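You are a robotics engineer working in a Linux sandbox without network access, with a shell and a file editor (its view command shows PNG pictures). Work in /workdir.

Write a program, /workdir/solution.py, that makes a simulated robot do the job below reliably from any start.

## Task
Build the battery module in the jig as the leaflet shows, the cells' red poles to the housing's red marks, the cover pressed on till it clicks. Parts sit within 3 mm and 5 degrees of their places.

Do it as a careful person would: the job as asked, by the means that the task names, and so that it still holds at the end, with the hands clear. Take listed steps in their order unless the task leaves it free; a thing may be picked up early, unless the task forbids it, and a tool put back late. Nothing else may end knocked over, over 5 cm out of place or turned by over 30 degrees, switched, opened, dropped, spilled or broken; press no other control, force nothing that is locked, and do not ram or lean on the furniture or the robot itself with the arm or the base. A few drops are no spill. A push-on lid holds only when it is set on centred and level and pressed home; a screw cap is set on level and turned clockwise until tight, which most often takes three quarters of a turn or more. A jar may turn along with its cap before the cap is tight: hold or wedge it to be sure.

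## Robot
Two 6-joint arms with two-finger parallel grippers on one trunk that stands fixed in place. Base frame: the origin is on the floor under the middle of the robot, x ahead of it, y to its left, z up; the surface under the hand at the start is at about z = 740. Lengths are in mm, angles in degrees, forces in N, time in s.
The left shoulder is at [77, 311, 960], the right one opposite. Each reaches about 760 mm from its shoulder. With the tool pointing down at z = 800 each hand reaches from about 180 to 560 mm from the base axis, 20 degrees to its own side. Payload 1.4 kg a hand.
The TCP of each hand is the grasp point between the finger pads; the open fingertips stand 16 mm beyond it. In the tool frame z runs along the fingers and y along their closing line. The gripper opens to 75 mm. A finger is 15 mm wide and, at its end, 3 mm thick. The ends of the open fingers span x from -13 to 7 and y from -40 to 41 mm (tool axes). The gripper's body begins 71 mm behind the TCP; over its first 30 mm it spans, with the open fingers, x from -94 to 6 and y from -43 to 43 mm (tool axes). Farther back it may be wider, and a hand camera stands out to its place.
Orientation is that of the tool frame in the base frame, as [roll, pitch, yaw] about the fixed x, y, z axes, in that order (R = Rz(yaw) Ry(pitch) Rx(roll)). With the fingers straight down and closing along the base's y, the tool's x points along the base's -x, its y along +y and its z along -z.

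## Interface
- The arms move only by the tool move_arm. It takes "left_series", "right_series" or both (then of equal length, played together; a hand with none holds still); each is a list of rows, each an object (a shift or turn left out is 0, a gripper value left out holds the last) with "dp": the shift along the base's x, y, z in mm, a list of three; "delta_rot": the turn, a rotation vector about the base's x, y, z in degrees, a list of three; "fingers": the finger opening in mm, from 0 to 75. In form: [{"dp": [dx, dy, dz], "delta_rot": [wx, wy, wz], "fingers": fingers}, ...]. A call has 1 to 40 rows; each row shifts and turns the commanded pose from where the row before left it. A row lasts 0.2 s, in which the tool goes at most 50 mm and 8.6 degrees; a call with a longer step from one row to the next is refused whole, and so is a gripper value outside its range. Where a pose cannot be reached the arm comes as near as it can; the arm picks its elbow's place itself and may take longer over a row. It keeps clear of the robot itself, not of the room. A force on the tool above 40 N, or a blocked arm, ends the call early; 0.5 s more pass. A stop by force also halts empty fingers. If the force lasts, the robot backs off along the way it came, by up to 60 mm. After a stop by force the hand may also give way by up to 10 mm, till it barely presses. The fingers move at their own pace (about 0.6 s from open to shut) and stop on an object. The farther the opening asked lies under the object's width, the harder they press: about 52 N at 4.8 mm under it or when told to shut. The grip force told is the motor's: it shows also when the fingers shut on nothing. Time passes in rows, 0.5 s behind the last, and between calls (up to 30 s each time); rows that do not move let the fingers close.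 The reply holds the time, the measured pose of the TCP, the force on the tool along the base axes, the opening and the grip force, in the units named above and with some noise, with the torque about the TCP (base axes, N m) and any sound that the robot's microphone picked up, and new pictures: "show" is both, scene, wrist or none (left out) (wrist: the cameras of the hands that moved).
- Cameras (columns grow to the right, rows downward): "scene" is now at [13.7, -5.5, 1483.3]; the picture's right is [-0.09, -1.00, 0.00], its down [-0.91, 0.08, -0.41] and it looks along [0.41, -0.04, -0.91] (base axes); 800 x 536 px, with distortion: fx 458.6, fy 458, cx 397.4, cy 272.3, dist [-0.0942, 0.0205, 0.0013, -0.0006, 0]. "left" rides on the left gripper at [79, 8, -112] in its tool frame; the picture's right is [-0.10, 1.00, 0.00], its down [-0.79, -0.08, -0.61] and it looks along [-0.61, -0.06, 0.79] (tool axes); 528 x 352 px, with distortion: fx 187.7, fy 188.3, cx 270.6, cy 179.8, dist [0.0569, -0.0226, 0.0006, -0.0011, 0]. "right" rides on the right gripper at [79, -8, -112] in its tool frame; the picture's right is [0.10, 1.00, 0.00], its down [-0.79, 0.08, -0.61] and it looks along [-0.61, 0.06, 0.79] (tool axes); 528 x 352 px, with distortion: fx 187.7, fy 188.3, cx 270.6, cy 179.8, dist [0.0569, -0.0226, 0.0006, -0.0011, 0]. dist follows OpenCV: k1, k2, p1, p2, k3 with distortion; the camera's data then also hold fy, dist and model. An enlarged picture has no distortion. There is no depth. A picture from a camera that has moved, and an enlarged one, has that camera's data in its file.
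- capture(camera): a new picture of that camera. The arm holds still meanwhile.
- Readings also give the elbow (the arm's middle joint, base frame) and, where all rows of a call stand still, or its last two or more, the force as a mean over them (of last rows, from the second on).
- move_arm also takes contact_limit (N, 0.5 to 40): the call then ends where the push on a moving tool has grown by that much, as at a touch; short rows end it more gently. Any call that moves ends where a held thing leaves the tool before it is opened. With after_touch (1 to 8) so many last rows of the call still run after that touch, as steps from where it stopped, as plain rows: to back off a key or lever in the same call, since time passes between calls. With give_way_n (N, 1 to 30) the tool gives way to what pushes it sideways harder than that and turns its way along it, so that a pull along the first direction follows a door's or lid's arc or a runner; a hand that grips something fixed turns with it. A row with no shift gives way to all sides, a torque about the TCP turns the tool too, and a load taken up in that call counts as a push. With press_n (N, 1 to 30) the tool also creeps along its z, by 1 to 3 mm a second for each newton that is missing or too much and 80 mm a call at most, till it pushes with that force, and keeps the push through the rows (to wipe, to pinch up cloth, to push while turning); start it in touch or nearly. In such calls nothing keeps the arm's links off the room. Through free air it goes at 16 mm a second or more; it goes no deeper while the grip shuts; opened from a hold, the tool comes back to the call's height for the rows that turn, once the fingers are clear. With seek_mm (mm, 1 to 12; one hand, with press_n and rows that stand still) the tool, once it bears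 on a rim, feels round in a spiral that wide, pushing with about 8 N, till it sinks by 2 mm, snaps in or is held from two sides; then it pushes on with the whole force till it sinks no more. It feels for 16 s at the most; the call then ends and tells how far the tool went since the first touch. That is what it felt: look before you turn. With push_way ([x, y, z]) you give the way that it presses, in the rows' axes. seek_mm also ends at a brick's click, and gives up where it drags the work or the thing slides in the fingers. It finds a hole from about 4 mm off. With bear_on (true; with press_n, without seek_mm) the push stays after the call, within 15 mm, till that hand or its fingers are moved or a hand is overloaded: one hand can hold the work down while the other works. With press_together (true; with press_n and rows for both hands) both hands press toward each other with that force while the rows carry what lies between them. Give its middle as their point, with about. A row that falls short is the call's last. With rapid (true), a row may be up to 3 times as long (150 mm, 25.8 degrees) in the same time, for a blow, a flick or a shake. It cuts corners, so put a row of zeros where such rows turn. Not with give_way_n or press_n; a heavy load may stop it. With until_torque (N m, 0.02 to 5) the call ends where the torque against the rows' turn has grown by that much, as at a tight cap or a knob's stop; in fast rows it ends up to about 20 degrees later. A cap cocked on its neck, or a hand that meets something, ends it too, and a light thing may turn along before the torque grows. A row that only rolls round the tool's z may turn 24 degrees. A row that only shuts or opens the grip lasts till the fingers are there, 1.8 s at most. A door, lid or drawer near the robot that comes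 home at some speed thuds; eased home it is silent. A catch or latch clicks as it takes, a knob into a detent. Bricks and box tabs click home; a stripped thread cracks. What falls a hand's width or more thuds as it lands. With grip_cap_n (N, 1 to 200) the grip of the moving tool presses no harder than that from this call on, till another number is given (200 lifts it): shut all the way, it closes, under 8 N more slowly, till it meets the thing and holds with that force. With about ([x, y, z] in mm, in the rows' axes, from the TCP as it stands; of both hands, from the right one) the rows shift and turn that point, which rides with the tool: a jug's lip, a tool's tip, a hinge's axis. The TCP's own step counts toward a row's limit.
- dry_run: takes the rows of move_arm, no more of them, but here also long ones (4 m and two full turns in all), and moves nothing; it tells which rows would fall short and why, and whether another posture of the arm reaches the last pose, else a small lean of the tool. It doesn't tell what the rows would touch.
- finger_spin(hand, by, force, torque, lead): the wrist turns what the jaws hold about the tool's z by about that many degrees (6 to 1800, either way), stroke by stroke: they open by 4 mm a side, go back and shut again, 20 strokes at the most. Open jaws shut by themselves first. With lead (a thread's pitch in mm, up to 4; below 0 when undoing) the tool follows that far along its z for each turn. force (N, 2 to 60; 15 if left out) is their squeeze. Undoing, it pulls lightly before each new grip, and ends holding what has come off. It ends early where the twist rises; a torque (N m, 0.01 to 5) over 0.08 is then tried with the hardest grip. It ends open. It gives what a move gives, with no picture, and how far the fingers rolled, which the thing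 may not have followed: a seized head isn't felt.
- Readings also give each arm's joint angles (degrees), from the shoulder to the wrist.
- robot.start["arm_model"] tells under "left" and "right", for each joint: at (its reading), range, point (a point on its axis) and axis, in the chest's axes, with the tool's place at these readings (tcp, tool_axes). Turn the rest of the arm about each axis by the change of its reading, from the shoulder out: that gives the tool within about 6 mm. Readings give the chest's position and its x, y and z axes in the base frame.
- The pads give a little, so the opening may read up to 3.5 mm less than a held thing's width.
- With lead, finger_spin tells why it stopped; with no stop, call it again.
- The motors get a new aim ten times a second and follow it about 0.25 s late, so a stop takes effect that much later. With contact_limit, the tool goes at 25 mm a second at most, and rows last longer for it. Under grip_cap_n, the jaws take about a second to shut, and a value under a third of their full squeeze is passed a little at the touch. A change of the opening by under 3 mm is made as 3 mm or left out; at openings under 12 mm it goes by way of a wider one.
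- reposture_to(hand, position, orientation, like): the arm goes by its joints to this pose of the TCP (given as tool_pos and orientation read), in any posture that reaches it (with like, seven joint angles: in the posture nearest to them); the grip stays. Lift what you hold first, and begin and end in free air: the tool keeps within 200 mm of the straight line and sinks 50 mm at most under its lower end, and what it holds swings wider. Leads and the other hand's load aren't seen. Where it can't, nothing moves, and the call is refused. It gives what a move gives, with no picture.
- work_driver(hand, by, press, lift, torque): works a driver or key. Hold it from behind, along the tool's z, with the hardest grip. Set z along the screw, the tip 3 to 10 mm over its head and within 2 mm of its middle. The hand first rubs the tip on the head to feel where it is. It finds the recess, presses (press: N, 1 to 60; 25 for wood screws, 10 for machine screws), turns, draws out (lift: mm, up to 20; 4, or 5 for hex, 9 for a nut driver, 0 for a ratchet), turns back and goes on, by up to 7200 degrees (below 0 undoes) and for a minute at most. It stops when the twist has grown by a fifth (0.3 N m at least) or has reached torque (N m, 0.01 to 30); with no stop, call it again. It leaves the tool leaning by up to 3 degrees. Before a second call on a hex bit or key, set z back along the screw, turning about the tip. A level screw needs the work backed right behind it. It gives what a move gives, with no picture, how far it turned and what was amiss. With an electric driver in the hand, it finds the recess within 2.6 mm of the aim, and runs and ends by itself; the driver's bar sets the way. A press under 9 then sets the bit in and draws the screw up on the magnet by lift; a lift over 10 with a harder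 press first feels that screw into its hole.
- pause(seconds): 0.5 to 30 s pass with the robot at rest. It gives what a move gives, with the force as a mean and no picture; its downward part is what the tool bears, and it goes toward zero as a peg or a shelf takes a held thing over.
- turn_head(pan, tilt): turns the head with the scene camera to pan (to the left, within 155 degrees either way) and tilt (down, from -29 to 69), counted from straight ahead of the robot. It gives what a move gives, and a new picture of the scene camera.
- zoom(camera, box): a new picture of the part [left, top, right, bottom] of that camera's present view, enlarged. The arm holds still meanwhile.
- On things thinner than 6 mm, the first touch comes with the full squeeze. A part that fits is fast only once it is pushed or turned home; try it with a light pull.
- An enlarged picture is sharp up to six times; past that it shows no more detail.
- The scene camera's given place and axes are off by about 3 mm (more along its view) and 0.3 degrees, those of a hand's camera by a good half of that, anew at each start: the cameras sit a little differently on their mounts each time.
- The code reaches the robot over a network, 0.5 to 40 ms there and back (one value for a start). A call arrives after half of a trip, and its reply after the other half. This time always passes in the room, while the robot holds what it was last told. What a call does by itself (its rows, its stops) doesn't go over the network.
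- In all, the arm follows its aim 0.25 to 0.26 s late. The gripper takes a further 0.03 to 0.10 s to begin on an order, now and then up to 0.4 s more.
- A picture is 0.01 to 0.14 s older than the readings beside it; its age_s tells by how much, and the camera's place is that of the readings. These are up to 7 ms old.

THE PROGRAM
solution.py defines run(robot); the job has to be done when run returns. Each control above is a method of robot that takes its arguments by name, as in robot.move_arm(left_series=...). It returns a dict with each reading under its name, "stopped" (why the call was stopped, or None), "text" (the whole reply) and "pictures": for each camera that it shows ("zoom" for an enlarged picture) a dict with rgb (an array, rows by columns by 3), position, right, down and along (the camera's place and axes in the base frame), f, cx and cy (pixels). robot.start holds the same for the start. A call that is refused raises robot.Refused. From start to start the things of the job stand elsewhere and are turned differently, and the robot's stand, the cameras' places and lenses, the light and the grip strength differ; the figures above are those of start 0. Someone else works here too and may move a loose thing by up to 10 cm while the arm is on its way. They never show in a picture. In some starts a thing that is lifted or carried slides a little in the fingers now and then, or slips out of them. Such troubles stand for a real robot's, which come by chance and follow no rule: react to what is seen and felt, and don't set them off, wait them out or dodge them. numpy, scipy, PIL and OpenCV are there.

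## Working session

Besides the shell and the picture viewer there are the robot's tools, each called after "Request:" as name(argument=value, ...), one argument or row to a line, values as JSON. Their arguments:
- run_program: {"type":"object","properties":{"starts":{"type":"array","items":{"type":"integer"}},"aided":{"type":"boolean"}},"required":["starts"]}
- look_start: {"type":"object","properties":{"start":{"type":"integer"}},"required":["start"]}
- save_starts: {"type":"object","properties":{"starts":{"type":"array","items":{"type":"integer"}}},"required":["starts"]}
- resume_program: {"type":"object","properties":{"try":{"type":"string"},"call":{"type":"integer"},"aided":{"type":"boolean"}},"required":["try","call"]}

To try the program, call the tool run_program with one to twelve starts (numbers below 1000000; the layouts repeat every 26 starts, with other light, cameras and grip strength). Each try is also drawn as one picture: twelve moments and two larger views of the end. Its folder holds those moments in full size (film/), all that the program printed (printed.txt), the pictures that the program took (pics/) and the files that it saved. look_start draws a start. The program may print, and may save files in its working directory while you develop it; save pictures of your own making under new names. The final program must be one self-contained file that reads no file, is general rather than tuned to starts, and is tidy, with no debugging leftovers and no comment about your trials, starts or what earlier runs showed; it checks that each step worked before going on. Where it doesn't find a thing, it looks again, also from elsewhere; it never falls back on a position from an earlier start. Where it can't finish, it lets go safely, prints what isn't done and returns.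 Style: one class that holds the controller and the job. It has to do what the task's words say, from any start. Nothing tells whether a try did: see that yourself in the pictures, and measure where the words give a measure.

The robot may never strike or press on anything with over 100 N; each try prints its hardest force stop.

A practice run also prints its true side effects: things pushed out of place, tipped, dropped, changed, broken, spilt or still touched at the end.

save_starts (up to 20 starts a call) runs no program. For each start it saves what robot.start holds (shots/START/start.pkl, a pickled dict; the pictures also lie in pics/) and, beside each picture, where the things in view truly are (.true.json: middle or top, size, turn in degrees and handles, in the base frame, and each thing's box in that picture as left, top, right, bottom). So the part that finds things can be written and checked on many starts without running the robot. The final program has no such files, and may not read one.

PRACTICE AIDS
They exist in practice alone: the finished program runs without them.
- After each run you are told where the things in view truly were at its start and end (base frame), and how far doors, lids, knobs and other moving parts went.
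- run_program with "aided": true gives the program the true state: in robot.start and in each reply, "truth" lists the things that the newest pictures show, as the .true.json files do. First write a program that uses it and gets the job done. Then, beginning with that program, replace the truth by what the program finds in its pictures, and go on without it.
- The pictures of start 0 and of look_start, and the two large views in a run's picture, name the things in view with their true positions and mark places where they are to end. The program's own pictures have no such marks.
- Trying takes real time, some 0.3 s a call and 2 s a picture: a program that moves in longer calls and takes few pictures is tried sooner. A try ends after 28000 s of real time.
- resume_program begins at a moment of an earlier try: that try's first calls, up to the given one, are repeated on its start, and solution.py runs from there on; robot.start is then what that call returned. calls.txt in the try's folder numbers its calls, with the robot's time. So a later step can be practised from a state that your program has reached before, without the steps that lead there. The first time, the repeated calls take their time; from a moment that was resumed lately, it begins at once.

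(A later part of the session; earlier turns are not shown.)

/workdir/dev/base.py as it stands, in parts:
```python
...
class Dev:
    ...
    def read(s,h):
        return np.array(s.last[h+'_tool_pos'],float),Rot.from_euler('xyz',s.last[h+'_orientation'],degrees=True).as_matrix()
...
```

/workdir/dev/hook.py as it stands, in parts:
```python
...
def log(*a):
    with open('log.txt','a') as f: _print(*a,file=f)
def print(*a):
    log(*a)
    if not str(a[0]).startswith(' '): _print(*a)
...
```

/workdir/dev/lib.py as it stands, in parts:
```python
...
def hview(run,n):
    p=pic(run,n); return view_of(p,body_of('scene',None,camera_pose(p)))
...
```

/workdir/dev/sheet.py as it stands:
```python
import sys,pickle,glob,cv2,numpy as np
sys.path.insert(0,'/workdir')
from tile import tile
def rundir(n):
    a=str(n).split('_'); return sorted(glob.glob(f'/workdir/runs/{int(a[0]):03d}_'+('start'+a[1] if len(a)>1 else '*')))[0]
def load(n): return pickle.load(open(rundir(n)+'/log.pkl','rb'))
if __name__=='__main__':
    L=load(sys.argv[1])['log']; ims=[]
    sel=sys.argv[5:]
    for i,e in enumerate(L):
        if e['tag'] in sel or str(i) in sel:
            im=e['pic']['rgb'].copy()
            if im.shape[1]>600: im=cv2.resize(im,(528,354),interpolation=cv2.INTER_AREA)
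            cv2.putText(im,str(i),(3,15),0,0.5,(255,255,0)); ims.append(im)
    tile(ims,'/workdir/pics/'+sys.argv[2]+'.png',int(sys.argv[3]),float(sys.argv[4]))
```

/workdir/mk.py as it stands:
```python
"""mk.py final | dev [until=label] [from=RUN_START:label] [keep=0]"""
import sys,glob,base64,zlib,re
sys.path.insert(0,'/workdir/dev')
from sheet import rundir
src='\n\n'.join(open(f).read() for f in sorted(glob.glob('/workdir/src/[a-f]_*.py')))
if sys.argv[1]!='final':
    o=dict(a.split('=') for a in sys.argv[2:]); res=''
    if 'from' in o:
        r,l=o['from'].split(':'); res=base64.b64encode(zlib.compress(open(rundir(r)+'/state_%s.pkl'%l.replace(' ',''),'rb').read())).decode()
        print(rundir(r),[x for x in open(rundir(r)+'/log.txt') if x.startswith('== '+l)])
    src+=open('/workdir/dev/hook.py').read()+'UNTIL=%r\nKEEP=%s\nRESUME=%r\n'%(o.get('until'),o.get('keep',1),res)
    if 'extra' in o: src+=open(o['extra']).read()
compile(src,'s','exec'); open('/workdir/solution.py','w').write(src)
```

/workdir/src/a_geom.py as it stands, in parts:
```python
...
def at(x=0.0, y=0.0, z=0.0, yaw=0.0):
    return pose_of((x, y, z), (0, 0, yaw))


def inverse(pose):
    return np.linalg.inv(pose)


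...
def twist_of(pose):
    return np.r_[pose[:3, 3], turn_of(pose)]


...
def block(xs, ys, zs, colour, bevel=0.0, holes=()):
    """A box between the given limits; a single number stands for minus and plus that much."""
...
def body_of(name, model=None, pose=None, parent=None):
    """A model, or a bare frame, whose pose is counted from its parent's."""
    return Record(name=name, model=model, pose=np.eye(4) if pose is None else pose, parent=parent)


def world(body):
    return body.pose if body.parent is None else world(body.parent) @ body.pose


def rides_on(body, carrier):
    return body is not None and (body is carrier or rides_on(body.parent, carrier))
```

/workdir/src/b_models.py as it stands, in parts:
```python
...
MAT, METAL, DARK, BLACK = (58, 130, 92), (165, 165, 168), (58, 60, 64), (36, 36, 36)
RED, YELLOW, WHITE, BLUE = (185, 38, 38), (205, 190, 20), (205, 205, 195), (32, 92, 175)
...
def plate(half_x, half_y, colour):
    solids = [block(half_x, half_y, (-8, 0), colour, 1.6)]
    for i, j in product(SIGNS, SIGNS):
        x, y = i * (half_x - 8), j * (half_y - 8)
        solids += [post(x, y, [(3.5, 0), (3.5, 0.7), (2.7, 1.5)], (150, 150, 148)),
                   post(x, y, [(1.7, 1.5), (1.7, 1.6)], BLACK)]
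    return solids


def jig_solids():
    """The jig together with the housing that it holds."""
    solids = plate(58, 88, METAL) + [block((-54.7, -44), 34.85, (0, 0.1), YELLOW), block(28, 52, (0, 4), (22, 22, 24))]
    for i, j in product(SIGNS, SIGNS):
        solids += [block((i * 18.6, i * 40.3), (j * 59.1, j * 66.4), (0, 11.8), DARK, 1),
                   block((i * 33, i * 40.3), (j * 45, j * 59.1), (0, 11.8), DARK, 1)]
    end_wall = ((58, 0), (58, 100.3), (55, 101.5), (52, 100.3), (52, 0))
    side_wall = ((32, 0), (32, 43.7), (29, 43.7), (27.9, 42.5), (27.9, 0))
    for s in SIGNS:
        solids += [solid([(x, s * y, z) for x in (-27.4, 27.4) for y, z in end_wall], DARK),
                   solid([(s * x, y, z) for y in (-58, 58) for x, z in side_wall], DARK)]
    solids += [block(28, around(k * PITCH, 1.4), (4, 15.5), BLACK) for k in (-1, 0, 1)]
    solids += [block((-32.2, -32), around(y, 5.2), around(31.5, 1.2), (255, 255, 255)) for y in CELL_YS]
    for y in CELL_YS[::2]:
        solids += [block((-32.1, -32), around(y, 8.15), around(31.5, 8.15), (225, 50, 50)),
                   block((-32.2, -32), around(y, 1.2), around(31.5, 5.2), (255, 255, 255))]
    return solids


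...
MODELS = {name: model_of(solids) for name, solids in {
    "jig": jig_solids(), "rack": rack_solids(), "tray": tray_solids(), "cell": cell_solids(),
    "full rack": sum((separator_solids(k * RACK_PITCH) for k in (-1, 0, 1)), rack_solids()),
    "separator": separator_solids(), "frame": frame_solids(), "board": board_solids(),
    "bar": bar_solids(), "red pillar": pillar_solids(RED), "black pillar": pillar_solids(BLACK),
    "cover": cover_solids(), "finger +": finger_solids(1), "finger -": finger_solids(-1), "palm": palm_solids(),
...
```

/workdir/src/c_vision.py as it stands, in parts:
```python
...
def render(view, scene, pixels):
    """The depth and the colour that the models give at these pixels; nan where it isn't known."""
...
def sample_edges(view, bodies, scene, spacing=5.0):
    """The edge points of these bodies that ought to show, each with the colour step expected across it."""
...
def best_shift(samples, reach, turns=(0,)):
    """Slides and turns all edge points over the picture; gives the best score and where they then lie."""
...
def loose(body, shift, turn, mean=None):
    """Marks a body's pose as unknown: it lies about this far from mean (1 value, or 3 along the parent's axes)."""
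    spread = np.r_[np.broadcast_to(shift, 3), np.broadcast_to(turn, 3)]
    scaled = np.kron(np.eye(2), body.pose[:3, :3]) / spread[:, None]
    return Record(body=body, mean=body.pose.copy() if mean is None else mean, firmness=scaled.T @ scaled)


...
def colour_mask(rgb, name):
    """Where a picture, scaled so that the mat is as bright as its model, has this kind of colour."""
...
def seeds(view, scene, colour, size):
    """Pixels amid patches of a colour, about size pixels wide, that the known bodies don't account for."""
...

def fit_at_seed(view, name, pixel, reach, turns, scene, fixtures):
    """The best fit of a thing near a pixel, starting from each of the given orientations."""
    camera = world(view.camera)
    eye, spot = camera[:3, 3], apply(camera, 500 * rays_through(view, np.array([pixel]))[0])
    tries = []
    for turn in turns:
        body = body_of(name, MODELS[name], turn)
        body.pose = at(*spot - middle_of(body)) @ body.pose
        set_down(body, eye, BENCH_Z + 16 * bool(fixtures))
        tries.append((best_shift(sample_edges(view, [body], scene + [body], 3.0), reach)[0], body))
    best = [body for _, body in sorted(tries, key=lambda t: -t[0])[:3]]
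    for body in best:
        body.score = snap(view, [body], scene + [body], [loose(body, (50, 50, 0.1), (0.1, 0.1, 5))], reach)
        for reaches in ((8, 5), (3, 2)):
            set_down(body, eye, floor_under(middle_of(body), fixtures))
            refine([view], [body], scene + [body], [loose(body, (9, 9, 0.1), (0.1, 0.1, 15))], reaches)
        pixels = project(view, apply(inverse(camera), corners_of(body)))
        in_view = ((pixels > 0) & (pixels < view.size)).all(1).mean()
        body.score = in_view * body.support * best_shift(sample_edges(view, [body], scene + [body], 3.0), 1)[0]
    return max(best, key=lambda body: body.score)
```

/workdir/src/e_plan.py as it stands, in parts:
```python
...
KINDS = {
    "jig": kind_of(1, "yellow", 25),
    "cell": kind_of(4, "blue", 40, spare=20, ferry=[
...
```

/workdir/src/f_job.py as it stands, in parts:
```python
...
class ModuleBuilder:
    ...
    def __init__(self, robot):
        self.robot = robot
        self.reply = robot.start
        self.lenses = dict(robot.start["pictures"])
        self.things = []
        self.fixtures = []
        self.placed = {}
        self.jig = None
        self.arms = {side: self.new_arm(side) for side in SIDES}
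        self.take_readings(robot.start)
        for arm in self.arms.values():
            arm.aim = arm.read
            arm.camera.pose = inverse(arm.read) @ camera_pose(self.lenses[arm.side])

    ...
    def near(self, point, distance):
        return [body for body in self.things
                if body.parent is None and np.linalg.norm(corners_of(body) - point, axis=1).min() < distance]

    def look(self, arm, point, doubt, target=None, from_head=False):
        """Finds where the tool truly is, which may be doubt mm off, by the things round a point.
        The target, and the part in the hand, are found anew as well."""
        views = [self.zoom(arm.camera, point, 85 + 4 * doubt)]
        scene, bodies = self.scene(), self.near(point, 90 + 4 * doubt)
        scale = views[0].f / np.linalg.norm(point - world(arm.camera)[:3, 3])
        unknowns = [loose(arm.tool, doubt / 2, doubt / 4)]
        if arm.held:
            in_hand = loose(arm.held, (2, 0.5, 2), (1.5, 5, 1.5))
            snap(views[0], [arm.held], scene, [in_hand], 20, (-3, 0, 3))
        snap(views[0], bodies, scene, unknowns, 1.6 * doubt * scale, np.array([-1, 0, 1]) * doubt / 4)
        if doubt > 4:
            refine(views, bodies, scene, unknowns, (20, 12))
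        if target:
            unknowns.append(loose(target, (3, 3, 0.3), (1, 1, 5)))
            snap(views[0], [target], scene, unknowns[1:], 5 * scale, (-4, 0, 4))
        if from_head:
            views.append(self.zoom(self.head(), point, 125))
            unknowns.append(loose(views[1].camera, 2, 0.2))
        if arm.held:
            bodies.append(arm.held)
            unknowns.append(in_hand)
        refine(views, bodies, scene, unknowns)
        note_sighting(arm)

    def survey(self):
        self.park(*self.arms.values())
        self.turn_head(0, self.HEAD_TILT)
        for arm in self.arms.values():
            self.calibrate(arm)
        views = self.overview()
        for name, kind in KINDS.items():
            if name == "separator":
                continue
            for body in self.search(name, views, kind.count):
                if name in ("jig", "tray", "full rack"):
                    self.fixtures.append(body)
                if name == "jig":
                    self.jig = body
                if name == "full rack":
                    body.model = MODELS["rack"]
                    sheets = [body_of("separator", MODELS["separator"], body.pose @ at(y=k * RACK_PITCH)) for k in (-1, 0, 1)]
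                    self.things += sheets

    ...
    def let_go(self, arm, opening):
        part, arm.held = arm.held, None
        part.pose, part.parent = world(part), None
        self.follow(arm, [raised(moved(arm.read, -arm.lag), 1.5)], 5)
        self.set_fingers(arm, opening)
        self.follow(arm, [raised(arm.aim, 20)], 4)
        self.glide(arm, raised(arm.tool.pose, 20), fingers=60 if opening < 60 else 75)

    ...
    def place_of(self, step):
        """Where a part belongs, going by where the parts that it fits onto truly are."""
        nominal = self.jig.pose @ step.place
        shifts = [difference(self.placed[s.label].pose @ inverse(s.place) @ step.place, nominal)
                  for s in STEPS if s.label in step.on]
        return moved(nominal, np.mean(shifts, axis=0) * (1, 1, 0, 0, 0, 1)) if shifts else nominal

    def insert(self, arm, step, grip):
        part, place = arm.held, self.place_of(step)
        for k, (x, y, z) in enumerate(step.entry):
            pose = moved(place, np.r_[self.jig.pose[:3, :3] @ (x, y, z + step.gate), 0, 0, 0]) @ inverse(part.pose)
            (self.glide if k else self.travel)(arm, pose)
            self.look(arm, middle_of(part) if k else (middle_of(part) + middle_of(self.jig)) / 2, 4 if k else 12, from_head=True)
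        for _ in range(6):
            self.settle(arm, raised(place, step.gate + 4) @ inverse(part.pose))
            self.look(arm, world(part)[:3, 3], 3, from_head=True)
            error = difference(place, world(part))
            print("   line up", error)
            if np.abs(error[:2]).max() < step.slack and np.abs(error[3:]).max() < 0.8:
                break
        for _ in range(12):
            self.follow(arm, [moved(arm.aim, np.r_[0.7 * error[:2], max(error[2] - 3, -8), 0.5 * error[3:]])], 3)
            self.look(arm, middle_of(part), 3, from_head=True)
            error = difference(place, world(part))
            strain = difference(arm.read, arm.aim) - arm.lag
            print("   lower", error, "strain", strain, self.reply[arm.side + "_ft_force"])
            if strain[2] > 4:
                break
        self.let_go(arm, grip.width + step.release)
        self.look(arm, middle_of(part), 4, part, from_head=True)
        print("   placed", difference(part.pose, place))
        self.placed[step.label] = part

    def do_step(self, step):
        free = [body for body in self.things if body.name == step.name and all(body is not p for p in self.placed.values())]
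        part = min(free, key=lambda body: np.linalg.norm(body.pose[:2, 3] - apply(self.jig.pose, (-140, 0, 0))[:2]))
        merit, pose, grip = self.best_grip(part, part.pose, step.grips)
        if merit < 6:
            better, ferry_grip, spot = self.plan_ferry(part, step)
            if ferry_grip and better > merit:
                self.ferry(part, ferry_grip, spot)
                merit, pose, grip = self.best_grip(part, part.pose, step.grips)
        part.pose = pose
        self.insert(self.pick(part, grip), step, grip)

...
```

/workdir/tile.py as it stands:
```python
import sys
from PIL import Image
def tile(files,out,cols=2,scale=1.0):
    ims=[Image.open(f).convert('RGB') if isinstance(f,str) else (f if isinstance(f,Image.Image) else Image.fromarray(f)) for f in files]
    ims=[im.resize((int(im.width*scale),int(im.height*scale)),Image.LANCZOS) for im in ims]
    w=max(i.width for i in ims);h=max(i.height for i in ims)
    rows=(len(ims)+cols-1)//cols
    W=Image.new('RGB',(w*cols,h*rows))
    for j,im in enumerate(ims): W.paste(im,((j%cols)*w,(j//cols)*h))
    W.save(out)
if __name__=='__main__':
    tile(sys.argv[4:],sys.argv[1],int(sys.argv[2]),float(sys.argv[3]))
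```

View /workdir/runs/011_start0/film.png

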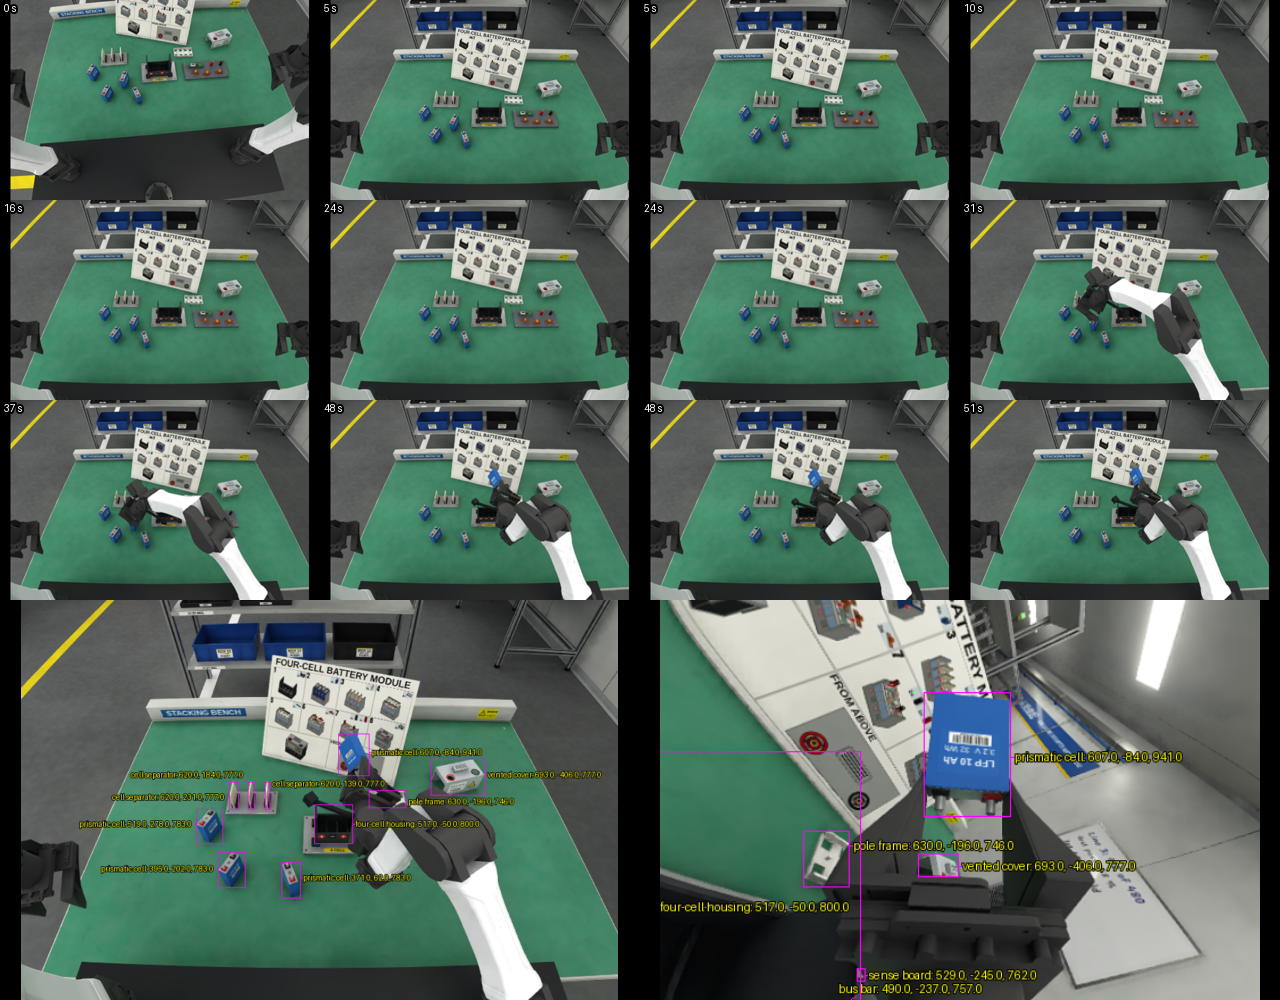

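```bash
cd /workdir && sed -n '1,/== cell 1/p' runs/011_start0/log.txt | cut -c1-120 | grep -v cell; cd dev; python - <<'E'
from lib import *
for n in (6,7):
  v=hview(11,n)
  for p in seeds(v,[],'yellow',25*v.f/900):
    b=fit_at_seed(v,'jig',p,61*v.f/900,[at(yaw=y) for y in range(0,360,15)],[],[]); print(p,twist_of(b.pose),b.score,b.support)
E
```

```text
     c1 follow travel l 6 [237.7 468.5 920.3] F [3.7 2.1 0.8] w 75.0 0.1 
     c2 follow travel r 6 [ 237.2 -470.3  919.8] F [ 2.6 -3.6  1.4] w 75.0 0.1 
      #1 calibrate fing*:0.87/76 fing*:0.99/72 | left[-2.2 -1.1 -1.1  0.1 -0.1  0. ]
      #2 calibrate fing*:0.85/72 fing*:0.89/74 | righ[ 0.7  1.  -1.1  0.  -0.1 -0. ]
      #3 confirm jig:0.80/361 | jig[ 0.2 -0.1 -0.1 -0.1 -0.1 -0.1]
      #8 confirm tray:0.55/235 | tray[ 0.6  0.3  0.   0.  -0.1  0.1]
      #9 confirm full:0.53/436 | full[ 0.3 -0.  -0.   0.2 -0.1 -0.1]
      #10 confirm cove:0.90/715 | cove[-0.2  0.1  0.  -0.   0.1  0. ]
      #11 confirm fram:0.92/218 | fram[ 0.1  0.1  0.  -0.1 -0.1  0. ]
      #12 confirm red :1.00/51 | red [ 0.   0.1 -0.   0.  -0.  -0.6]
      #13 confirm blac:1.00/45 | blac[ 0.1  0.1 -0.  -0.1 -0.  -2.5]
      #14 confirm bar:0.94/103 | bar[ 0.2  0.  -0.  -0.2 -0.  -0.3]
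      #15 confirm bar:0.85/104 | bar[ 0.3  0.  -0.  -0.2 -0.   0.3]
      #16 confirm bar:0.77/92 | bar[ 0.5  0.2 -0.  -0.2 -0.  -4.7]
      #17 confirm boar:1.00/186 | boar[ 0.1  0.1  0.  -0.1 -0.  -0.2]
   jig [516.5 -51.3 748.   -0.4   0.2 180. ]
   tray [ 506.5 -296.2  748.1   -0.1   -0.1   -0. ]
   full rack [621.4 183.4 748.    0.2  -0.1   0.1]
   separator [621.5 138.4 747.8   0.2  -0.1   0.1]
   separator [621.4 183.4 748.    0.2  -0.1   0.1]
   separator [621.3 228.4 748.2   0.2  -0.1   0.1]
   cover [ 694.5 -407.5  740.1   -0.2    0.    15.5]
   frame [ 632.2 -197.3  740.    -0.1   -0.1   -2.3]
   red pillar [ 530.3 -331.1  748.2   -0.    -0.     1.6]
   black pillar [ 530.3 -381.1  748.2   -0.1   -0.    -5.3]
   bar [ 483.  -362.3  748.1   -0.     0.3  176.6]
   bar [ 480.5 -296.2  748.    -0.     0.3  179.9]
   bar [ 491.6 -238.   748.    -0.3   -0.    -0.7]
   board [ 530.7 -246.3  755.1   -0.1   -0.    -0. ]
     c23 do_step build r 1 [ 237.8 -469.9  919.6] F [ 2.1 -2.   0.8] w 75.0 0.1 
(np.float64(694.0), np.float64(310.0)) [511.09 -51.32 748.16  -0.18   0.07 179.96] 0.19542557746171954 0.5277777777777778
(np.float64(734.0), np.float64(310.0)) [516.39 -51.26 748.09  -0.01  -0.06   0.02] 0.5544419180730293 0.9310344827586207
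(np.float64(178.0), np.float64(310.0)) [511.55 -51.2  748.12  -0.14   0.01 179.91] 0.2842307937581365 0.5548780487804879
(np.float64(220.0), np.float64(308.0)) [ 516.42  -51.17  748.07    0.22    0.08 -179.96] 0.6807114199588173 0.9824561403508771
```

```bash
cd /workdir && python - <<'E'
def sub(f,*pairs):
    s=open(f).read()
    for a,b in zip(pairs[::2],pairs[1::2]):
        assert a in s,a
        s=s.replace(a,b)
    open(f,'w').write(s)
import inspect
open('dev/ed.py','w').write('''def sub(f,*pairs):
    import glob
    f=glob.glob('/workdir/src/'+f+'_*.py')[0] if len(f)==1 else f
    s=open(f).read()
    for a,b in zip(pairs[::2],pairs[1::2]):
        assert a in s,a
        s=s.replace(a,b)
    open(f,'w').write(s)
def between(f,a,b,new):
    import glob
    f=glob.glob('/workdir/src/'+f+'_*.py')[0] if len(f)==1 else f
    s=open(f).read(); i=s.index(a); j=s.index(b,i+1) if b else len(s)
    open(f,'w').write(s[:i]+new+s[j:])
''')
import sys; sys.path.insert(0,'dev')
from ed import *
sub('b','''    """The jig together with the housing that it holds."""
    solids = plate(58, 88, METAL) + [block((-54.7, -44), 34.85, (0, 0.1), YELLOW), block(28, 52, (0, 4), (22, 22, 24))]
''','''    solids = plate(58, 88, METAL) + [block((-54.7, -44), 34.85, (0, 0.1), YELLOW)]
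''','''    end_wall = (''','''    return solids


def housing_solids():
    solids = [block(28, 52, (0, 4), (22, 22, 24))]
    end_wall = (''','''"jig": jig_solids(),''','''"jig": jig_solids(), "housing": housing_solids(), "full jig": jig_solids() + housing_solids(),
   ''')
sub('a','''def rides_on''','''def attach(body, parent):
    """Lets a body ride on another from now on, or on none, without moving it."""
    body.pose, body.parent = inverse(world(parent)) @ world(body), parent


def rides_on''','''    return body.pose if body.parent is None else world(body.parent) @ body.pose''','''    return np.eye(4) if body is None else world(body.parent) @ body.pose''')
sub('c','def fit_at_seed(view, name, pixel, reach,','def fit_at_seed(view, name, pixel, colour, reach,',
'''        tries.append((best_shift(sample_edges(view, [body], scene + [body], 3.0), reach)[0], body))
''','''        tries.append((best_shift(sample_edges(view, [body], scene + [body], 3.0), reach)[0], body))
''','''[:3]]
    for body in best''','''[:4]]
    round_seed = np.array(pixel) + list(product(range(-8, 9, 2), repeat=2))
    for body in best''',
'''3.0), 1)[0]
''','''3.0), 1)[0]
        body.score *= colour_mask(render(view, [body], round_seed)[1], colour).any()
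''')
sub('e','"jig": kind_of','"full jig": kind_of')
between('f','''                if name in ("jig"''','''                if name == "full rack"''','''                if name in ("full jig", "tray", "full rack"):
                    self.fixtures.append(body)
                if name == "full jig":
                    body.model = MODELS["jig"]
                    self.housing = body_of("housing", MODELS["housing"], body.pose)
                    self.things.append(self.housing)
''')
sub('f','self.jig','self.housing','if body.parent is None and np','if body.parent in (None, self.housing) and np',
'''        if from_head:
''','''        if self.housing in bodies:
            unknowns.append(loose(self.housing, (0.15, 0.15, 0.01), (0.01, 0.01, 0.1)))
        if from_head:
''','self.placed[s.label].pose @','world(self.placed[s.label]) @','''        self.placed[step.label] = part
''','''        self.placed[step.label] = part
        attach(part, self.housing)
''','part.pose, part.parent = world(part), None','attach(part, None)',
'and all(body is not p for p in self.placed.values())','and body.parent is None')
sub('a','''    return Record(name=name, model=model, pose=np.eye(4) if pose is None else pose, parent=parent)''',
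'''    return Record(identity=object(), name=name, model=model, pose=np.eye(4) if pose is None else pose, parent=parent)''')
E
python mk.py dev "until=frame"; cat > l.sh <<'E'
#!/bin/bash
# l.sh RUN 'from' 'to' [grep -v pattern]
d=$(python -c "import sys;sys.path.insert(0,'/workdir/dev');from sheet import rundir;print(rundir('$1'))")
sed -n "/== $2/,/== ${3:-zzz}/p" $d/log.txt | grep -Ev "${4:-^\$}" | sed -E 's/ +/ /g; s/\[ /[/g; s/\. /  /g; s/ +/ /g; s/ follow//' | cut -c1-${W:-200}
E
chmod +x l.sh
```

```text
(no output)
```

Request:
run_program(
  starts=[0],
)

```text
start 0: the program ran to its end; ended at 5 s after 7 calls; force stops 0; side effects: none; picture: runs/012_start0/film.png
truly, at the start (base frame, mm): prismatic cell middle [519.0, 278.0, 783.0], turned -116.0 degrees; prismatic cell middle [395.0, 202.0, 783.0], turned -117.0 degrees; prismatic cell middle [371.0, 62.0, 783.0], turned -69.0 degrees; prismatic cell middle [461.0, 120.0, 783.0], turned -109.0 degrees; cell separator middle [620.0, 231.0, 777.0], turned -90.0 degrees; cell separator middle [620.0, 184.0, 777.0], turned -90.0 degrees; cell separator middle [620.0, 139.0, 777.0], turned -90.0 degrees; pole frame middle [630.0, -196.0, 746.0], turned -92.0 degrees; sense board middle [529.0, -245.0, 762.0], turned -90.0 degrees; bus bar middle [490.0, -237.0, 757.0], turned -91.0 degrees; bus bar middle [479.0, -295.0, 757.0], turned -90.0 degrees; bus bar middle [482.0, -361.0, 757.0], turned -93.0 degrees; red terminal pillar middle [529.0, -330.0, 764.0], turned -90.0 degrees; black terminal pillar middle [529.0, -380.0, 764.0], turned -90.0 degrees; vented cover middle [693.0, -406.0, 777.0], turned -74.0 degrees
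truly, at the end (base frame, mm): prismatic cell middle [519.0, 278.0, 783.0], turned -116.0 degrees; prismatic cell middle [395.0, 202.0, 783.0], turned -117.0 degrees; prismatic cell middle [371.0, 62.0, 783.0], turned -69.0 degrees; prismatic cell middle [461.0, 120.0, 783.0], turned -109.0 degrees; cell separator middle [620.0, 231.0, 777.0], turned -90.0 degrees; cell separator middle [620.0, 184.0, 777.0], turned -90.0 degrees; cell separator middle [620.0, 139.0, 777.0], turned -90.0 degrees; pole frame middle [630.0, -196.0, 746.0], turned -92.0 degrees; sense board middle [529.0, -245.0, 762.0], turned -90.0 degrees; bus bar middle [490.0, -237.0, 757.0], turned -91.0 degrees; bus bar middle [479.0, -295.0, 757.0], turned -90.0 degrees; bus bar middle [482.0, -361.0, 757.0], turned -93.0 degrees; red terminal pillar middle [529.0, -330.0, 764.0], turned -90.0 degrees; black terminal pillar middle [529.0, -380.0, 764.0], turned -90.0 degrees; vented cover middle [693.0, -406.0, 777.0], turned -74.0 degrees
Traceback (most recent call last):
  File "solution.py", line 1281, in run
    try: d.build()
         ~~~~~~~^^
  File "solution.py", line 1197, in build
    self.survey()
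    ~~~~~~~~~~~^^
  File "solution.py", line 1267, in survey
    else: super().survey()
          ~~~~~~~~~~~~~~^^
  File "solution.py", line 1053, in survey
    for body in self.search(name, views, kind.count):
                ~~~~~~~~~~~^^^^^^^^^^^^^^^^^^^^^^^^^
  File "solution.py", line 990, in search
    fits.append(fit_at_seed(view, name, pixel, reach, turns, self.scene(), self.fixtures))
                ~~~~~~~~~~~^^^^^^^^^^^^^^^^^^^^^^^^^^^^^^^^^^^^^^^^^^^^^^^^^^^^^^^^^^^^^^
TypeError: fit_at_seed() missing 1 required positional argument: 'fixtures'
```

```bash
cd /workdir && sed -i 's/fit_at_seed(view, name, pixel, reach, turns, self/fit_at_seed(view, name, pixel, kind.colour, reach, turns, self/' src/f_job.py && cat > dev/lint.py <<'E'
"""crude static check: unknown names, wrong argument counts, unknown self attributes"""
import ast,sys,inspect,builtins
src=open(sys.argv[1]).read().split('# ======================================================================== DEV')[0]
G={}; exec(compile(src,'s','exec'),G); T=ast.parse(src); C=G['ModuleBuilder']
attrs={n.attr for n in ast.walk(T) if isinstance(n,ast.Attribute) and isinstance(n.ctx,ast.Store)}|set(dir(C))
used={n.id for n in ast.walk(T) if isinstance(n,ast.Name) and isinstance(n.ctx,ast.Load)}|{n.attr for n in ast.walk(T) if isinstance(n,ast.Attribute)}
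for k in list(G)+list(vars(C)):
    if k not in used and not k.startswith('__') and k!='run': print('unused',k)
tops=[n for n in T.body if isinstance(n,ast.FunctionDef)]+[m for n in T.body if isinstance(n,ast.ClassDef) for m in n.body if isinstance(m,ast.FunctionDef)]
for f in tops:
    loc={n.id for n in ast.walk(f) if isinstance(n,ast.Name) and isinstance(n.ctx,ast.Store)}|{n.arg for n in ast.walk(f) if isinstance(n,ast.arg)}|{n.name for n in ast.walk(f) if isinstance(n,(ast.FunctionDef,ast.ExceptHandler)) and n is not f}
    ld={n.id for n in ast.walk(f) if isinstance(n,ast.Name) and isinstance(n.ctx,ast.Load)}
    for k in loc-ld-{'_','self',None}: print(f.name,'unused local',k)
    for n in ast.walk(f):
        if isinstance(n,ast.Name) and n.id not in loc and n.id not in G and not hasattr(builtins,n.id): print(n.lineno,'unknown',n.id)
        if isinstance(n,ast.Attribute) and isinstance(n.value,ast.Name) and n.value.id=='self' and n.attr not in attrs: print(n.lineno,'no attr',n.attr)
        if isinstance(n,ast.Call) and not any(isinstance(a,ast.Starred) for a in n.args):
            fn=None; a=list(n.args)
            if isinstance(n.func,ast.Name) and inspect.isfunction(G.get(n.func.id)):
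                fn=G[n.func.id]
                if n.func.id in loc: print(n.lineno,'shadowed',n.func.id)
            if isinstance(n.func,ast.Attribute) and isinstance(n.func.value,ast.Name) and n.func.value.id=='self' and n.func.attr in vars(C):
                fn=getattr(C,n.func.attr); a+=[0]*(not isinstance(vars(C)[n.func.attr],staticmethod))
            if fn:
                try: inspect.signature(fn).bind(*a,**{k.arg:0 for k in n.keywords if k.arg})
                except TypeError as e: print(n.lineno,fn.__name__,e)
for i,l in enumerate(src.split('\n')):
    if len(l)>120 and len(sys.argv)>2: print(i+1,'long',len(l))
E
echo "import os; os.system('python /workdir/dev/lint.py /workdir/solution.py')" >> mk.py; python mk.py dev "until=frame"
```

```text
unused tilt_of
```

Request:
run_program(
  starts=[0],
)

```text
start 0: the program ran to its end; ended at 194 s after 196 calls; force stops 0; side effects: wm can1 is still touched; picture: runs/013_start0/film.png
truly, at the start (base frame, mm): prismatic cell middle [519.0, 278.0, 783.0], turned -116.0 degrees; prismatic cell middle [395.0, 202.0, 783.0], turned -117.0 degrees; prismatic cell middle [371.0, 62.0, 783.0], turned -69.0 degrees; prismatic cell middle [461.0, 120.0, 783.0], turned -109.0 degrees; cell separator middle [620.0, 231.0, 777.0], turned -90.0 degrees; cell separator middle [620.0, 184.0, 777.0], turned -90.0 degrees; cell separator middle [620.0, 139.0, 777.0], turned -90.0 degrees; pole frame middle [630.0, -196.0, 746.0], turned -92.0 degrees; sense board middle [529.0, -245.0, 762.0], turned -90.0 degrees; bus bar middle [490.0, -237.0, 757.0], turned -91.0 degrees; bus bar middle [479.0, -295.0, 757.0], turned -90.0 degrees; bus bar middle [482.0, -361.0, 757.0], turned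 -93.0 degrees; red terminal pillar middle [529.0, -330.0, 764.0], turned -90.0 degrees; black terminal pillar middle [529.0, -380.0, 764.0], turned -90.0 degrees; vented cover middle [693.0, -406.0, 777.0], turned -74.0 degrees
truly, at the end (base frame, mm): prismatic cell middle [519.0, 278.0, 783.0], turned -116.0 degrees; prismatic cell middle [395.0, 202.0, 802.0], turned -117.0 degrees; prismatic cell middle [514.0, -10.0, 795.0], turned -90.0 degrees; prismatic cell middle [515.0, -91.0, 795.0], turned 90.0 degrees; cell separator middle [620.0, 231.0, 777.0], turned -90.0 degrees; cell separator middle [620.0, 184.0, 777.0], turned -90.0 degrees; cell separator middle [620.0, 139.0, 777.0], turned -90.0 degrees; pole frame middle [630.0, -196.0, 746.0], turned -92.0 degrees; sense board middle [529.0, -245.0, 762.0], turned -90.0 degrees; bus bar middle [490.0, -237.0, 757.0], turned -91.0 degrees; bus bar middle [479.0, -295.0, 757.0], turned -90.0 degrees; bus bar middle [482.0, -361.0, 757.0], turned -93.0 degrees; red terminal pillar middle [529.0, -330.0, 764.0], turned -90.0 degrees; black terminal pillar middle [529.0, -380.0, 764.0], turned -90.0 degrees; vented cover middle [693.0, -406.0, 777.0], turned -74.0 degrees; four-cell housing middle [514.0, -51.0, 799.0], turned -90.0 degrees
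r().do_step(step)
           ~~~~~~~~~~~~~~~^^^^^^
  File "solution.py", line 1191, in do_step
    self.ferry(part, ferry_grip, spot)
    ~~~~~~~~~~^^^^^^^^^^^^^^^^^^^^^^^^
  File "solution.py", line 1138, in ferry
    arm = self.pick(part, grip)
  File "solution.py", line 1126, in pick
    self.look(arm, middle_of(part), 4)
    ~~~~~~~~~^^^^^^^^^^^^^^^^^^^^^^^^^
  File "solution.py", line 1027, in look
    snap(views[0], bodies, scene, unknowns, 1.6 * doubt * scale, np.array([-1, 0, 1]) * doubt / 4)
    ~~~~^^^^^^^^^^^^^^^^^^^^^^^^^^^^^^^^^^^^^^^^^^^^^^^^^^^^^^^^^^^^^^^^^^^^^^^^^^^^^^^^^^^^^^^^^^
  File "solution.py", line 514, in snap
    samples = sample_edges(view, bodies, scene)
  File "solution.py", line 378, in sample_edges
    local, along, edge = (np.concatenate(column) for column in zip(*found))
    ^^^^^^^^^^^^^^^^^^
ValueError: not enough values to unpack (expected 3, got 0)
```

```bash
cd /workdir && ./l.sh 13 'cell 4' 'cell 2' 'insert r'
```

```text
== cell 4 call 88 t 108
 c89 travel r 25 [241.6 -462.1 923.1] F [-3.2 3.4 -2.2] w 74.6 0.1 
 c90 travel l 19 [456.5 121.8 876.8] F [-1.2 0.6 1.4] w 42.0 0.1 
 #40 look full:0.70/118 hous:0.92/91 cell*:0.85/13 cell:0.90/58 cell:0.72/130 full:0.78/99 | tool[-0.8 -0.6 -1.2 -2.8 -0 2.7] cell[0.3 -0.1 -0.1 -0.3 -0.4 0.1] hous[-0.1 -0.1 0 0 -0 -0 ]
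 c92 settle l 9 [460.1 122.4 852.7] F [0.3 0.7 1.9] w 42.0 0.0 
 #41 look full:0.65/62 cell:0.79/199 | tool[0.1 -0.3 0.1 0.5 -0.3 0.3] cell[-0.5 -1.8 -0 -0.7 0.1 0.1]
 c94 pick l 9 [459.8 119.2 808.1] F [-2.6 1.2 2 ] w 42.0 0.1 
 #42 look full:0.70/71 cell:1.00/14 cell:0.58/199 | tool[0.3 -1.3 -0.2 0 0 -0.3] cell[0.2 -0.3 0.1 -0.2 0.1 -0.1]
 c96 pick l 1 [460.8 120.6 806.9] F [2.9 -1.4 0.3] w 42.0 0.1 
 #43 look full:0.71/68 cell:1.00/24 cell:0.58/200 | tool[-0.4 -0.3 -0.6 0.1 0 0.1] cell[-0.2 -0.1 -0 0.1 0.1 0.1]
 c98 pick l 1 [460.3 121.4 806.8] F [6.4 -2.9 -1.6] w 42.0 0.0 
 #44 look full:0.67/66 cell:1.00/27 cell:0.59/199 | tool[0 0.9 -0.5 -0.1 0.1 -0.2] cell[0.4 0.6 0.1 -0.1 -0.1 -0.2]
 c100 set_fingers pick l 2 [460.2 121.6 806.9] F [0.3 0.4 -0.7] w 21.8 51.8 
 c101 glide l 5 [461.1 121.8 824.7] F [0.3 -1.2 -5.6] w 21.8 51.9 
 #45 look full:0.70/79 cell*:0.61/163 | tool[-0.6 -0.4 -1.1 0 0 0.1] cell[0.1 -0.2 -0.4 0 0.1 0 ]
 c103 travel l 24 [370.5 -50.1 829.8] F [-1.1 -0.3 0.1] w 21.8 52.3 
 #46 look full:0.82/131 hous:0.94/81 cell*:0.75/8 cell*:0.81/247 | tool[-2.5 0.1 -1.9 -0.5 0.4 0.4] hous[0.2 -0 0 -0 0 0 ] cell[-0.6 0.5 0.2 -0.4 -0.4 0.2]
 c106 settle l 8 [375 -50.1 814.4] F [-0.4 -0.4 0.6] w 21.8 52.2 
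 #47 look full:0.80/148 cell*:0.70/269 | tool[2.2 2 0.2 0.1 -0 0.2] cell[0.3 0.2 -0.3 -0.2 0.2 -0.1]
 c109 ferry l 2 [375.6 -50.3 810.4] F [-3.3 4.5 -0.8] w 21.8 51.7 
 c110 ferry l 2 [375.9 -50.3 808 ] F [2.3 -1.6 2.2] w 21.8 52.2 
 c111 ferry l 2 [375.3 -50.2 807.2] F [3.8 -5.5 9.1] w 21.8 52.0 
 c112 ferry l 2 [375.7 -49.7 806.7] F [3.3 -3 11.7] w 21.8 52.1 
 c113 ferry l 2 [375.9 -49.8 806.1] F [-5.3 5.3 12.3] w 21.8 52.2 
 c114 let_go l 2 [376.5 -49.5 807.4] F [-7.2 7.9 2.4] w 21.8 52.3 
 c115 set_fingers let_go l 2 [377.3 -50.9 806.7] F [0.3 -1.2 1.7] w 41.8 0.1 
 c116 let_go l 6 [376.8 -49.7 820.7] F [0.4 -1.1 -2.1] w 41.8 0.0 
 c117 glide l 2 [377.8 -51.5 834.6] F [4.8 -6.1 -1.1] w 59.6 0.0 
 c118 travel l 26 [238.6 472.4 920.3] F [-2.5 -2.8 -0.7] w 74.8 0.2 
 #48 confirm cell:0.85/175 | cell[2.8 3.4 0 -0 -0.2 0.3]
 c120 travel r 24 [379.3 -43.9 876.9] F [-0.8 0.2 2.2] w 74.6 0.0 
 #49 look full:0.84/122 hous:0.99/103 cell*:0.80/46 cell:0.73/117 | tool[-0.9 0.9 -2.2 -0 -0.6 0.8] cell[0.1 -0.4 0.1 -0.4 -0 -0.2] hous[-0 0.1 -0 -0 -0 -0.1]
 c122 settle r 8 [383.7 -46.6 851.1] F [-0.2 -0.1 1.6] w 74.6 0.1 
 #50 look full:0.77/122 hous:0.99/91 cell:0.78/181 | tool[0.5 -0.1 -0.4 -0.3 0 -0.1] cell[0.2 0.2 0.1 -0.3 -0.1 -0.2] hous[0 -0 0 -0 -0 -0.]
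 c124 pick r 8 [381.2 -47.5 816.2] F [-0.3 -0.4 1.2] w 74.6 0.1 
 #51 look full:0.79/103 hous:1.00/82 cell:0.72/172 | tool[0.6 -0.6 0.3 0.2 0 -0 ] cell[-0.4 -0 -0.1 0.1 0.2 -0.1] hous[0 -0 0 0 0 -0.]
 c126 pick r 1 [380.4 -47.7 812.3] F [-0.2 -0.9 1.1] w 74.6 0.1 
 #52 look full:0.81/101 hous:1.00/77 cell:0.75/173 | tool[-0.2 -0.5 -0.1 0.1 0 -0 ] cell[0 -0.2 0 -0 -0.1 0.2] hous[0 0 -0 -0 -0 0.]
 c128 set_fingers pick r 2 [380.3 -47.8 811.6] F [0.8 1.3 0.9] w 53.7 52.3 
 c129 glide r 6 [380.2 -45.9 833.7] F [1.1 -0.3 -4.8] w 53.7 52.4 
 #53 look full:0.75/93 cell*:0.73/145 | tool[0.5 -0.9 -0.1 0.1 0.3 0 ] cell[-0.3 0.2 -1 -0.1 -0.1 0.2]
 c131 travel r 36 [434.4 -86.2 880.2] F [-1.4 0.4 0.8] w 53.7 52.2 
 #54 look full:0.83/308 hous:0.73/236 cell*:0.68/84 cell*:0.75/188 | tool[-0.5 2.3 0.8 0.1 -0 -0.2] hous[-0.1 0.1 -0 -0 -0 0.1] cell[-0 -0.3 -0.2 0.3 -0.1 0.1]
 c134 glide r 12 [512 -83.7 880.1] F [-6.2 -3.4 -1.3] w 53.7 52.3 
 #55 look full:0.99/203 hous:0.93/285 cell*:0.76/188 cell*:0.92/165 | tool[-0.9 -0.2 0.8 -0.1 -0.3 -0.7] hous[-0 -0 0 -0 -0 -0.1] cell[0.6 0 -0.2 -0.1 0.4 -0.2]
 c137 settle r 8 [511.9 -90.3 863.9] F [12.3 5.1 -1.3] w 53.7 52.0 
 #56 look full:0.87/432 hous:0.95/303 cell*:0.89/169 cell*:0.93/169 | tool[0.4 -1.7 -1.7 -0.2 -0 -0.1] hous[-0.2 -0.8 0 -0 -0 0.1] cell[0.1 0.3 0.1 -0.3 0.2 -0.1]
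 line up [2.5 0.1 -38.7 -0.3 -0.9 -0.3]
 c140 settle r 8 [513.4 -90.5 871.8] F [4.5 2.3 -1.1] w 53.7 52.0 
 #57 look full:0.88/427 hous:0.96/305 cell*:0.92/169 cell*:0.90/185 | tool[0.1 -0.6 0.8 0.1 -0.1 0 ] hous[0 -0.1 0 -0 -0 0 ] cell[-0.2 -0.6 -0.1 0.6 -0.2 0.2]
 line up [-0.7 0.8 -47.6 -0.3 0.2 0.2]
 c143 settle r 8 [516.5 -86.9 869.8] F [-11.7 -5.9 -3.6] w 53.7 51.9 
 #58 look full:0.88/446 hous:0.90/310 cell*:0.89/168 cell*:0.93/194 | tool[-0.1 0.2 0.6 0.2 -0.1 -0.1] hous[-0 0 0 -0 -0 -0.] cell[0.3 0.5 0 -0.4 0.2 -0.2]
 line up [-4.4 -3.5 -46.2 -0.8 0.8 -0.2]
 c146 settle r 8 [509.4 -90.5 864.6] F [10.8 4.6 0.6] w 53.7 51.7 
 #59 look full:0.87/424 hous:0.94/299 cell*:0.86/180 cell*:0.84/186 | tool[0.1 0.2 -1 -0.2 0.1 0.1] hous[-0.1 -0 0 -0 -0 -0 ] cell[-0.1 0.1 0.1 -0.1 -0 -0.2]
 line up [5.4 1.2 -39.8 0.3 -1.2 -0.3]
 c149 settle r 8 [514.6 -90.1 868.9] F [6.8 3.6 -0.6] w 53.7 52.3 
 #60 look full:0.87/423 hous:0.97/304 cell*:0.91/176 cell*:0.92/184 | tool[-0.3 -0.2 0.3 -0 -0 0 ] hous[0 0 0 -0 -0 0.] cell[-0.2 -0.6 -0 0.5 -0.2 0.3]
 line up [-1.7 0.6 -44.6 -0 0.2 0.4]
 c152 settle r 8 [515.9 -87.8 871.1] F [-2.4 -1.4 -0.8] w 53.7 51.8 
 #61 look full:0.88/432 hous:0.90/310 cell*:0.88/186 cell*:0.92/191 | tool[0.5 -0.1 1.1 0.3 -0.1 -0.1] hous[-0 -0 0 -0 -0 -0.] cell[0.1 0.5 0 -0.4 0.1 -0.1]
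 line up [-3.9 -2.4 -47.8 -0.7 0.7 0 ]
 #62 look full:0.95/276 hous:0.92/300 cell*:0.89/214 cell*:0.87/155 | tool[0.7 0.1 -0.8 -0.2 0.1 -0.1] hous[0 0.1 0 -0 -0 0 ] cell[-0 0.1 0 -0.1 0 -0.2]
 lower [0.8 0.3 -36.5 0.1 -0.2 -0.2] strain [-0.6 0.3 -1.9 0.1 -0.1 -0.1] [3.8, 1.0, -0.7]
 #63 look full:0.95/305 hous:0.92/300 cell*:0.86/225 cell*:0.91/149 | tool[-0.2 0.1 0.3 -0 -0.1 -0 ] hous[-0 -0 0 -0 -0 0.1] cell[0 0 0 -0.1 -0 -0.1]
 lower [0.8 0.5 -30.2 0.1 -0.2 -0.4] strain [-0.8 -0.2 -0.5 0 0.1 0 ] [-4.7, -3.0, -2.0]
 #64 look full:0.96/360 hous:0.93/278 cell*:0.83/222 cell*:0.92/129 | tool[0.2 0.4 0.5 0.2 -0.1 0 ] hous[-0 0 0 -0 -0 -0.] cell[-0 0.1 -0 -0 0 0.3]
 lower [0.9 0.6 -24.7 0 -0.3 -0 ] strain [-1.3 -1.1 1.5 -0.1 0.3 0.1] [-7.6, -3.5, -1.1]
 #65 look full:0.86/400 hous:0.92/290 cell*:0.81/218 cell*:0.97/79 | tool[0.5 -1 -0.9 -0 0.1 -0.1] hous[-0 0 0 -0 -0 0.] cell[-0 -0.2 0.2 0.2 0 -0.1]
 lower [0.6 0.7 -12.6 0.1 -0.2 -0.1] strain [-2.1 -0.5 -1.5 -0.1 0.4 0.2] [6.4, 2.7, -0.6]
 #66 look full:0.87/403 hous:0.92/292 cell*:0.77/180 cell*:0.93/29 | tool[0.1 -0.2 -0.1 0.1 0 -0 ] hous[-0 0 0 -0 -0 0.] cell[0.2 -0.1 -0 0.1 0.2 0.2]
 lower [0.6 0.9 -5.4 0.2 -0 0.1] strain [-2.5 -0.9 -0.6 -0.2 0.4 0.3] [1.4, 0.2, -0.7]
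 #67 look full:0.87/409 hous:0.88/304 cell*:0.71/168 cell*:0.92/12 | tool[0.7 -0 0.9 0.1 -0.1 -0.1] hous[-0 -0 0 -0 -0 -0.] cell[-0.1 -0 -0.1 -0.1 -0 -0.2]
 lower [-0 0.6 -0.7 0.1 0.1 -0.1] strain [-3.2 -1.3 1.6 -0.3 0.3 0.2] [-0.2, -0.8, 0.3]
 #68 look full:0.87/412 hous:0.88/300 cell*:0.69/179 cell*:1.00/8 | tool[-0.3 -0.3 0.7 -0 -0 0 ] hous[0 -0 0 -0 -0 -0.] cell[-0.1 -0 0 0 -0.1 0 ]
 lower [-0.1 0.5 -0.2 0 0.1 0 ] strain [-2.8 -1.4 4.1 -0.3 0.2 0.1] [6.2, 3.3, 8.1]
 c176 let_go r 2 [512 -88.6 824 ] F [10.2 4.3 3.2] w 53.7 52.6 
 c177 set_fingers let_go r 2 [512.8 -89.1 825.9] F [-9.7 -5.8 -0.5] w 63.8 0.1 
 c178 let_go r 6 [513.1 -89.1 843.9] F [-5.9 -2.4 -1.1] w 63.8 0.1 
 c179 glide r 3 [513.2 -89.4 860.5] F [-2.1 -1.2 -2 ] w 74.8 0.1 
 #69 look full:0.88/463 hous:0.91/330 cell*:0.67/217 cell:0.78/41 | tool[-1.3 1 -1.8 -0.2 0 0.3] cell[-0.2 0.1 -0.1 -0.1 0 0.4] hous[0 0 0 -0 -0 -0.]
 placed [-0.1 -0.4 0.1 -0.1 -0.1 0.3]
 c182 do_step build r 1 [512.1 -89.7 860.7] F [-2.2 -1.2 -2.4] w 74.8 0.0 
== cell 2 call 182 t 221
```

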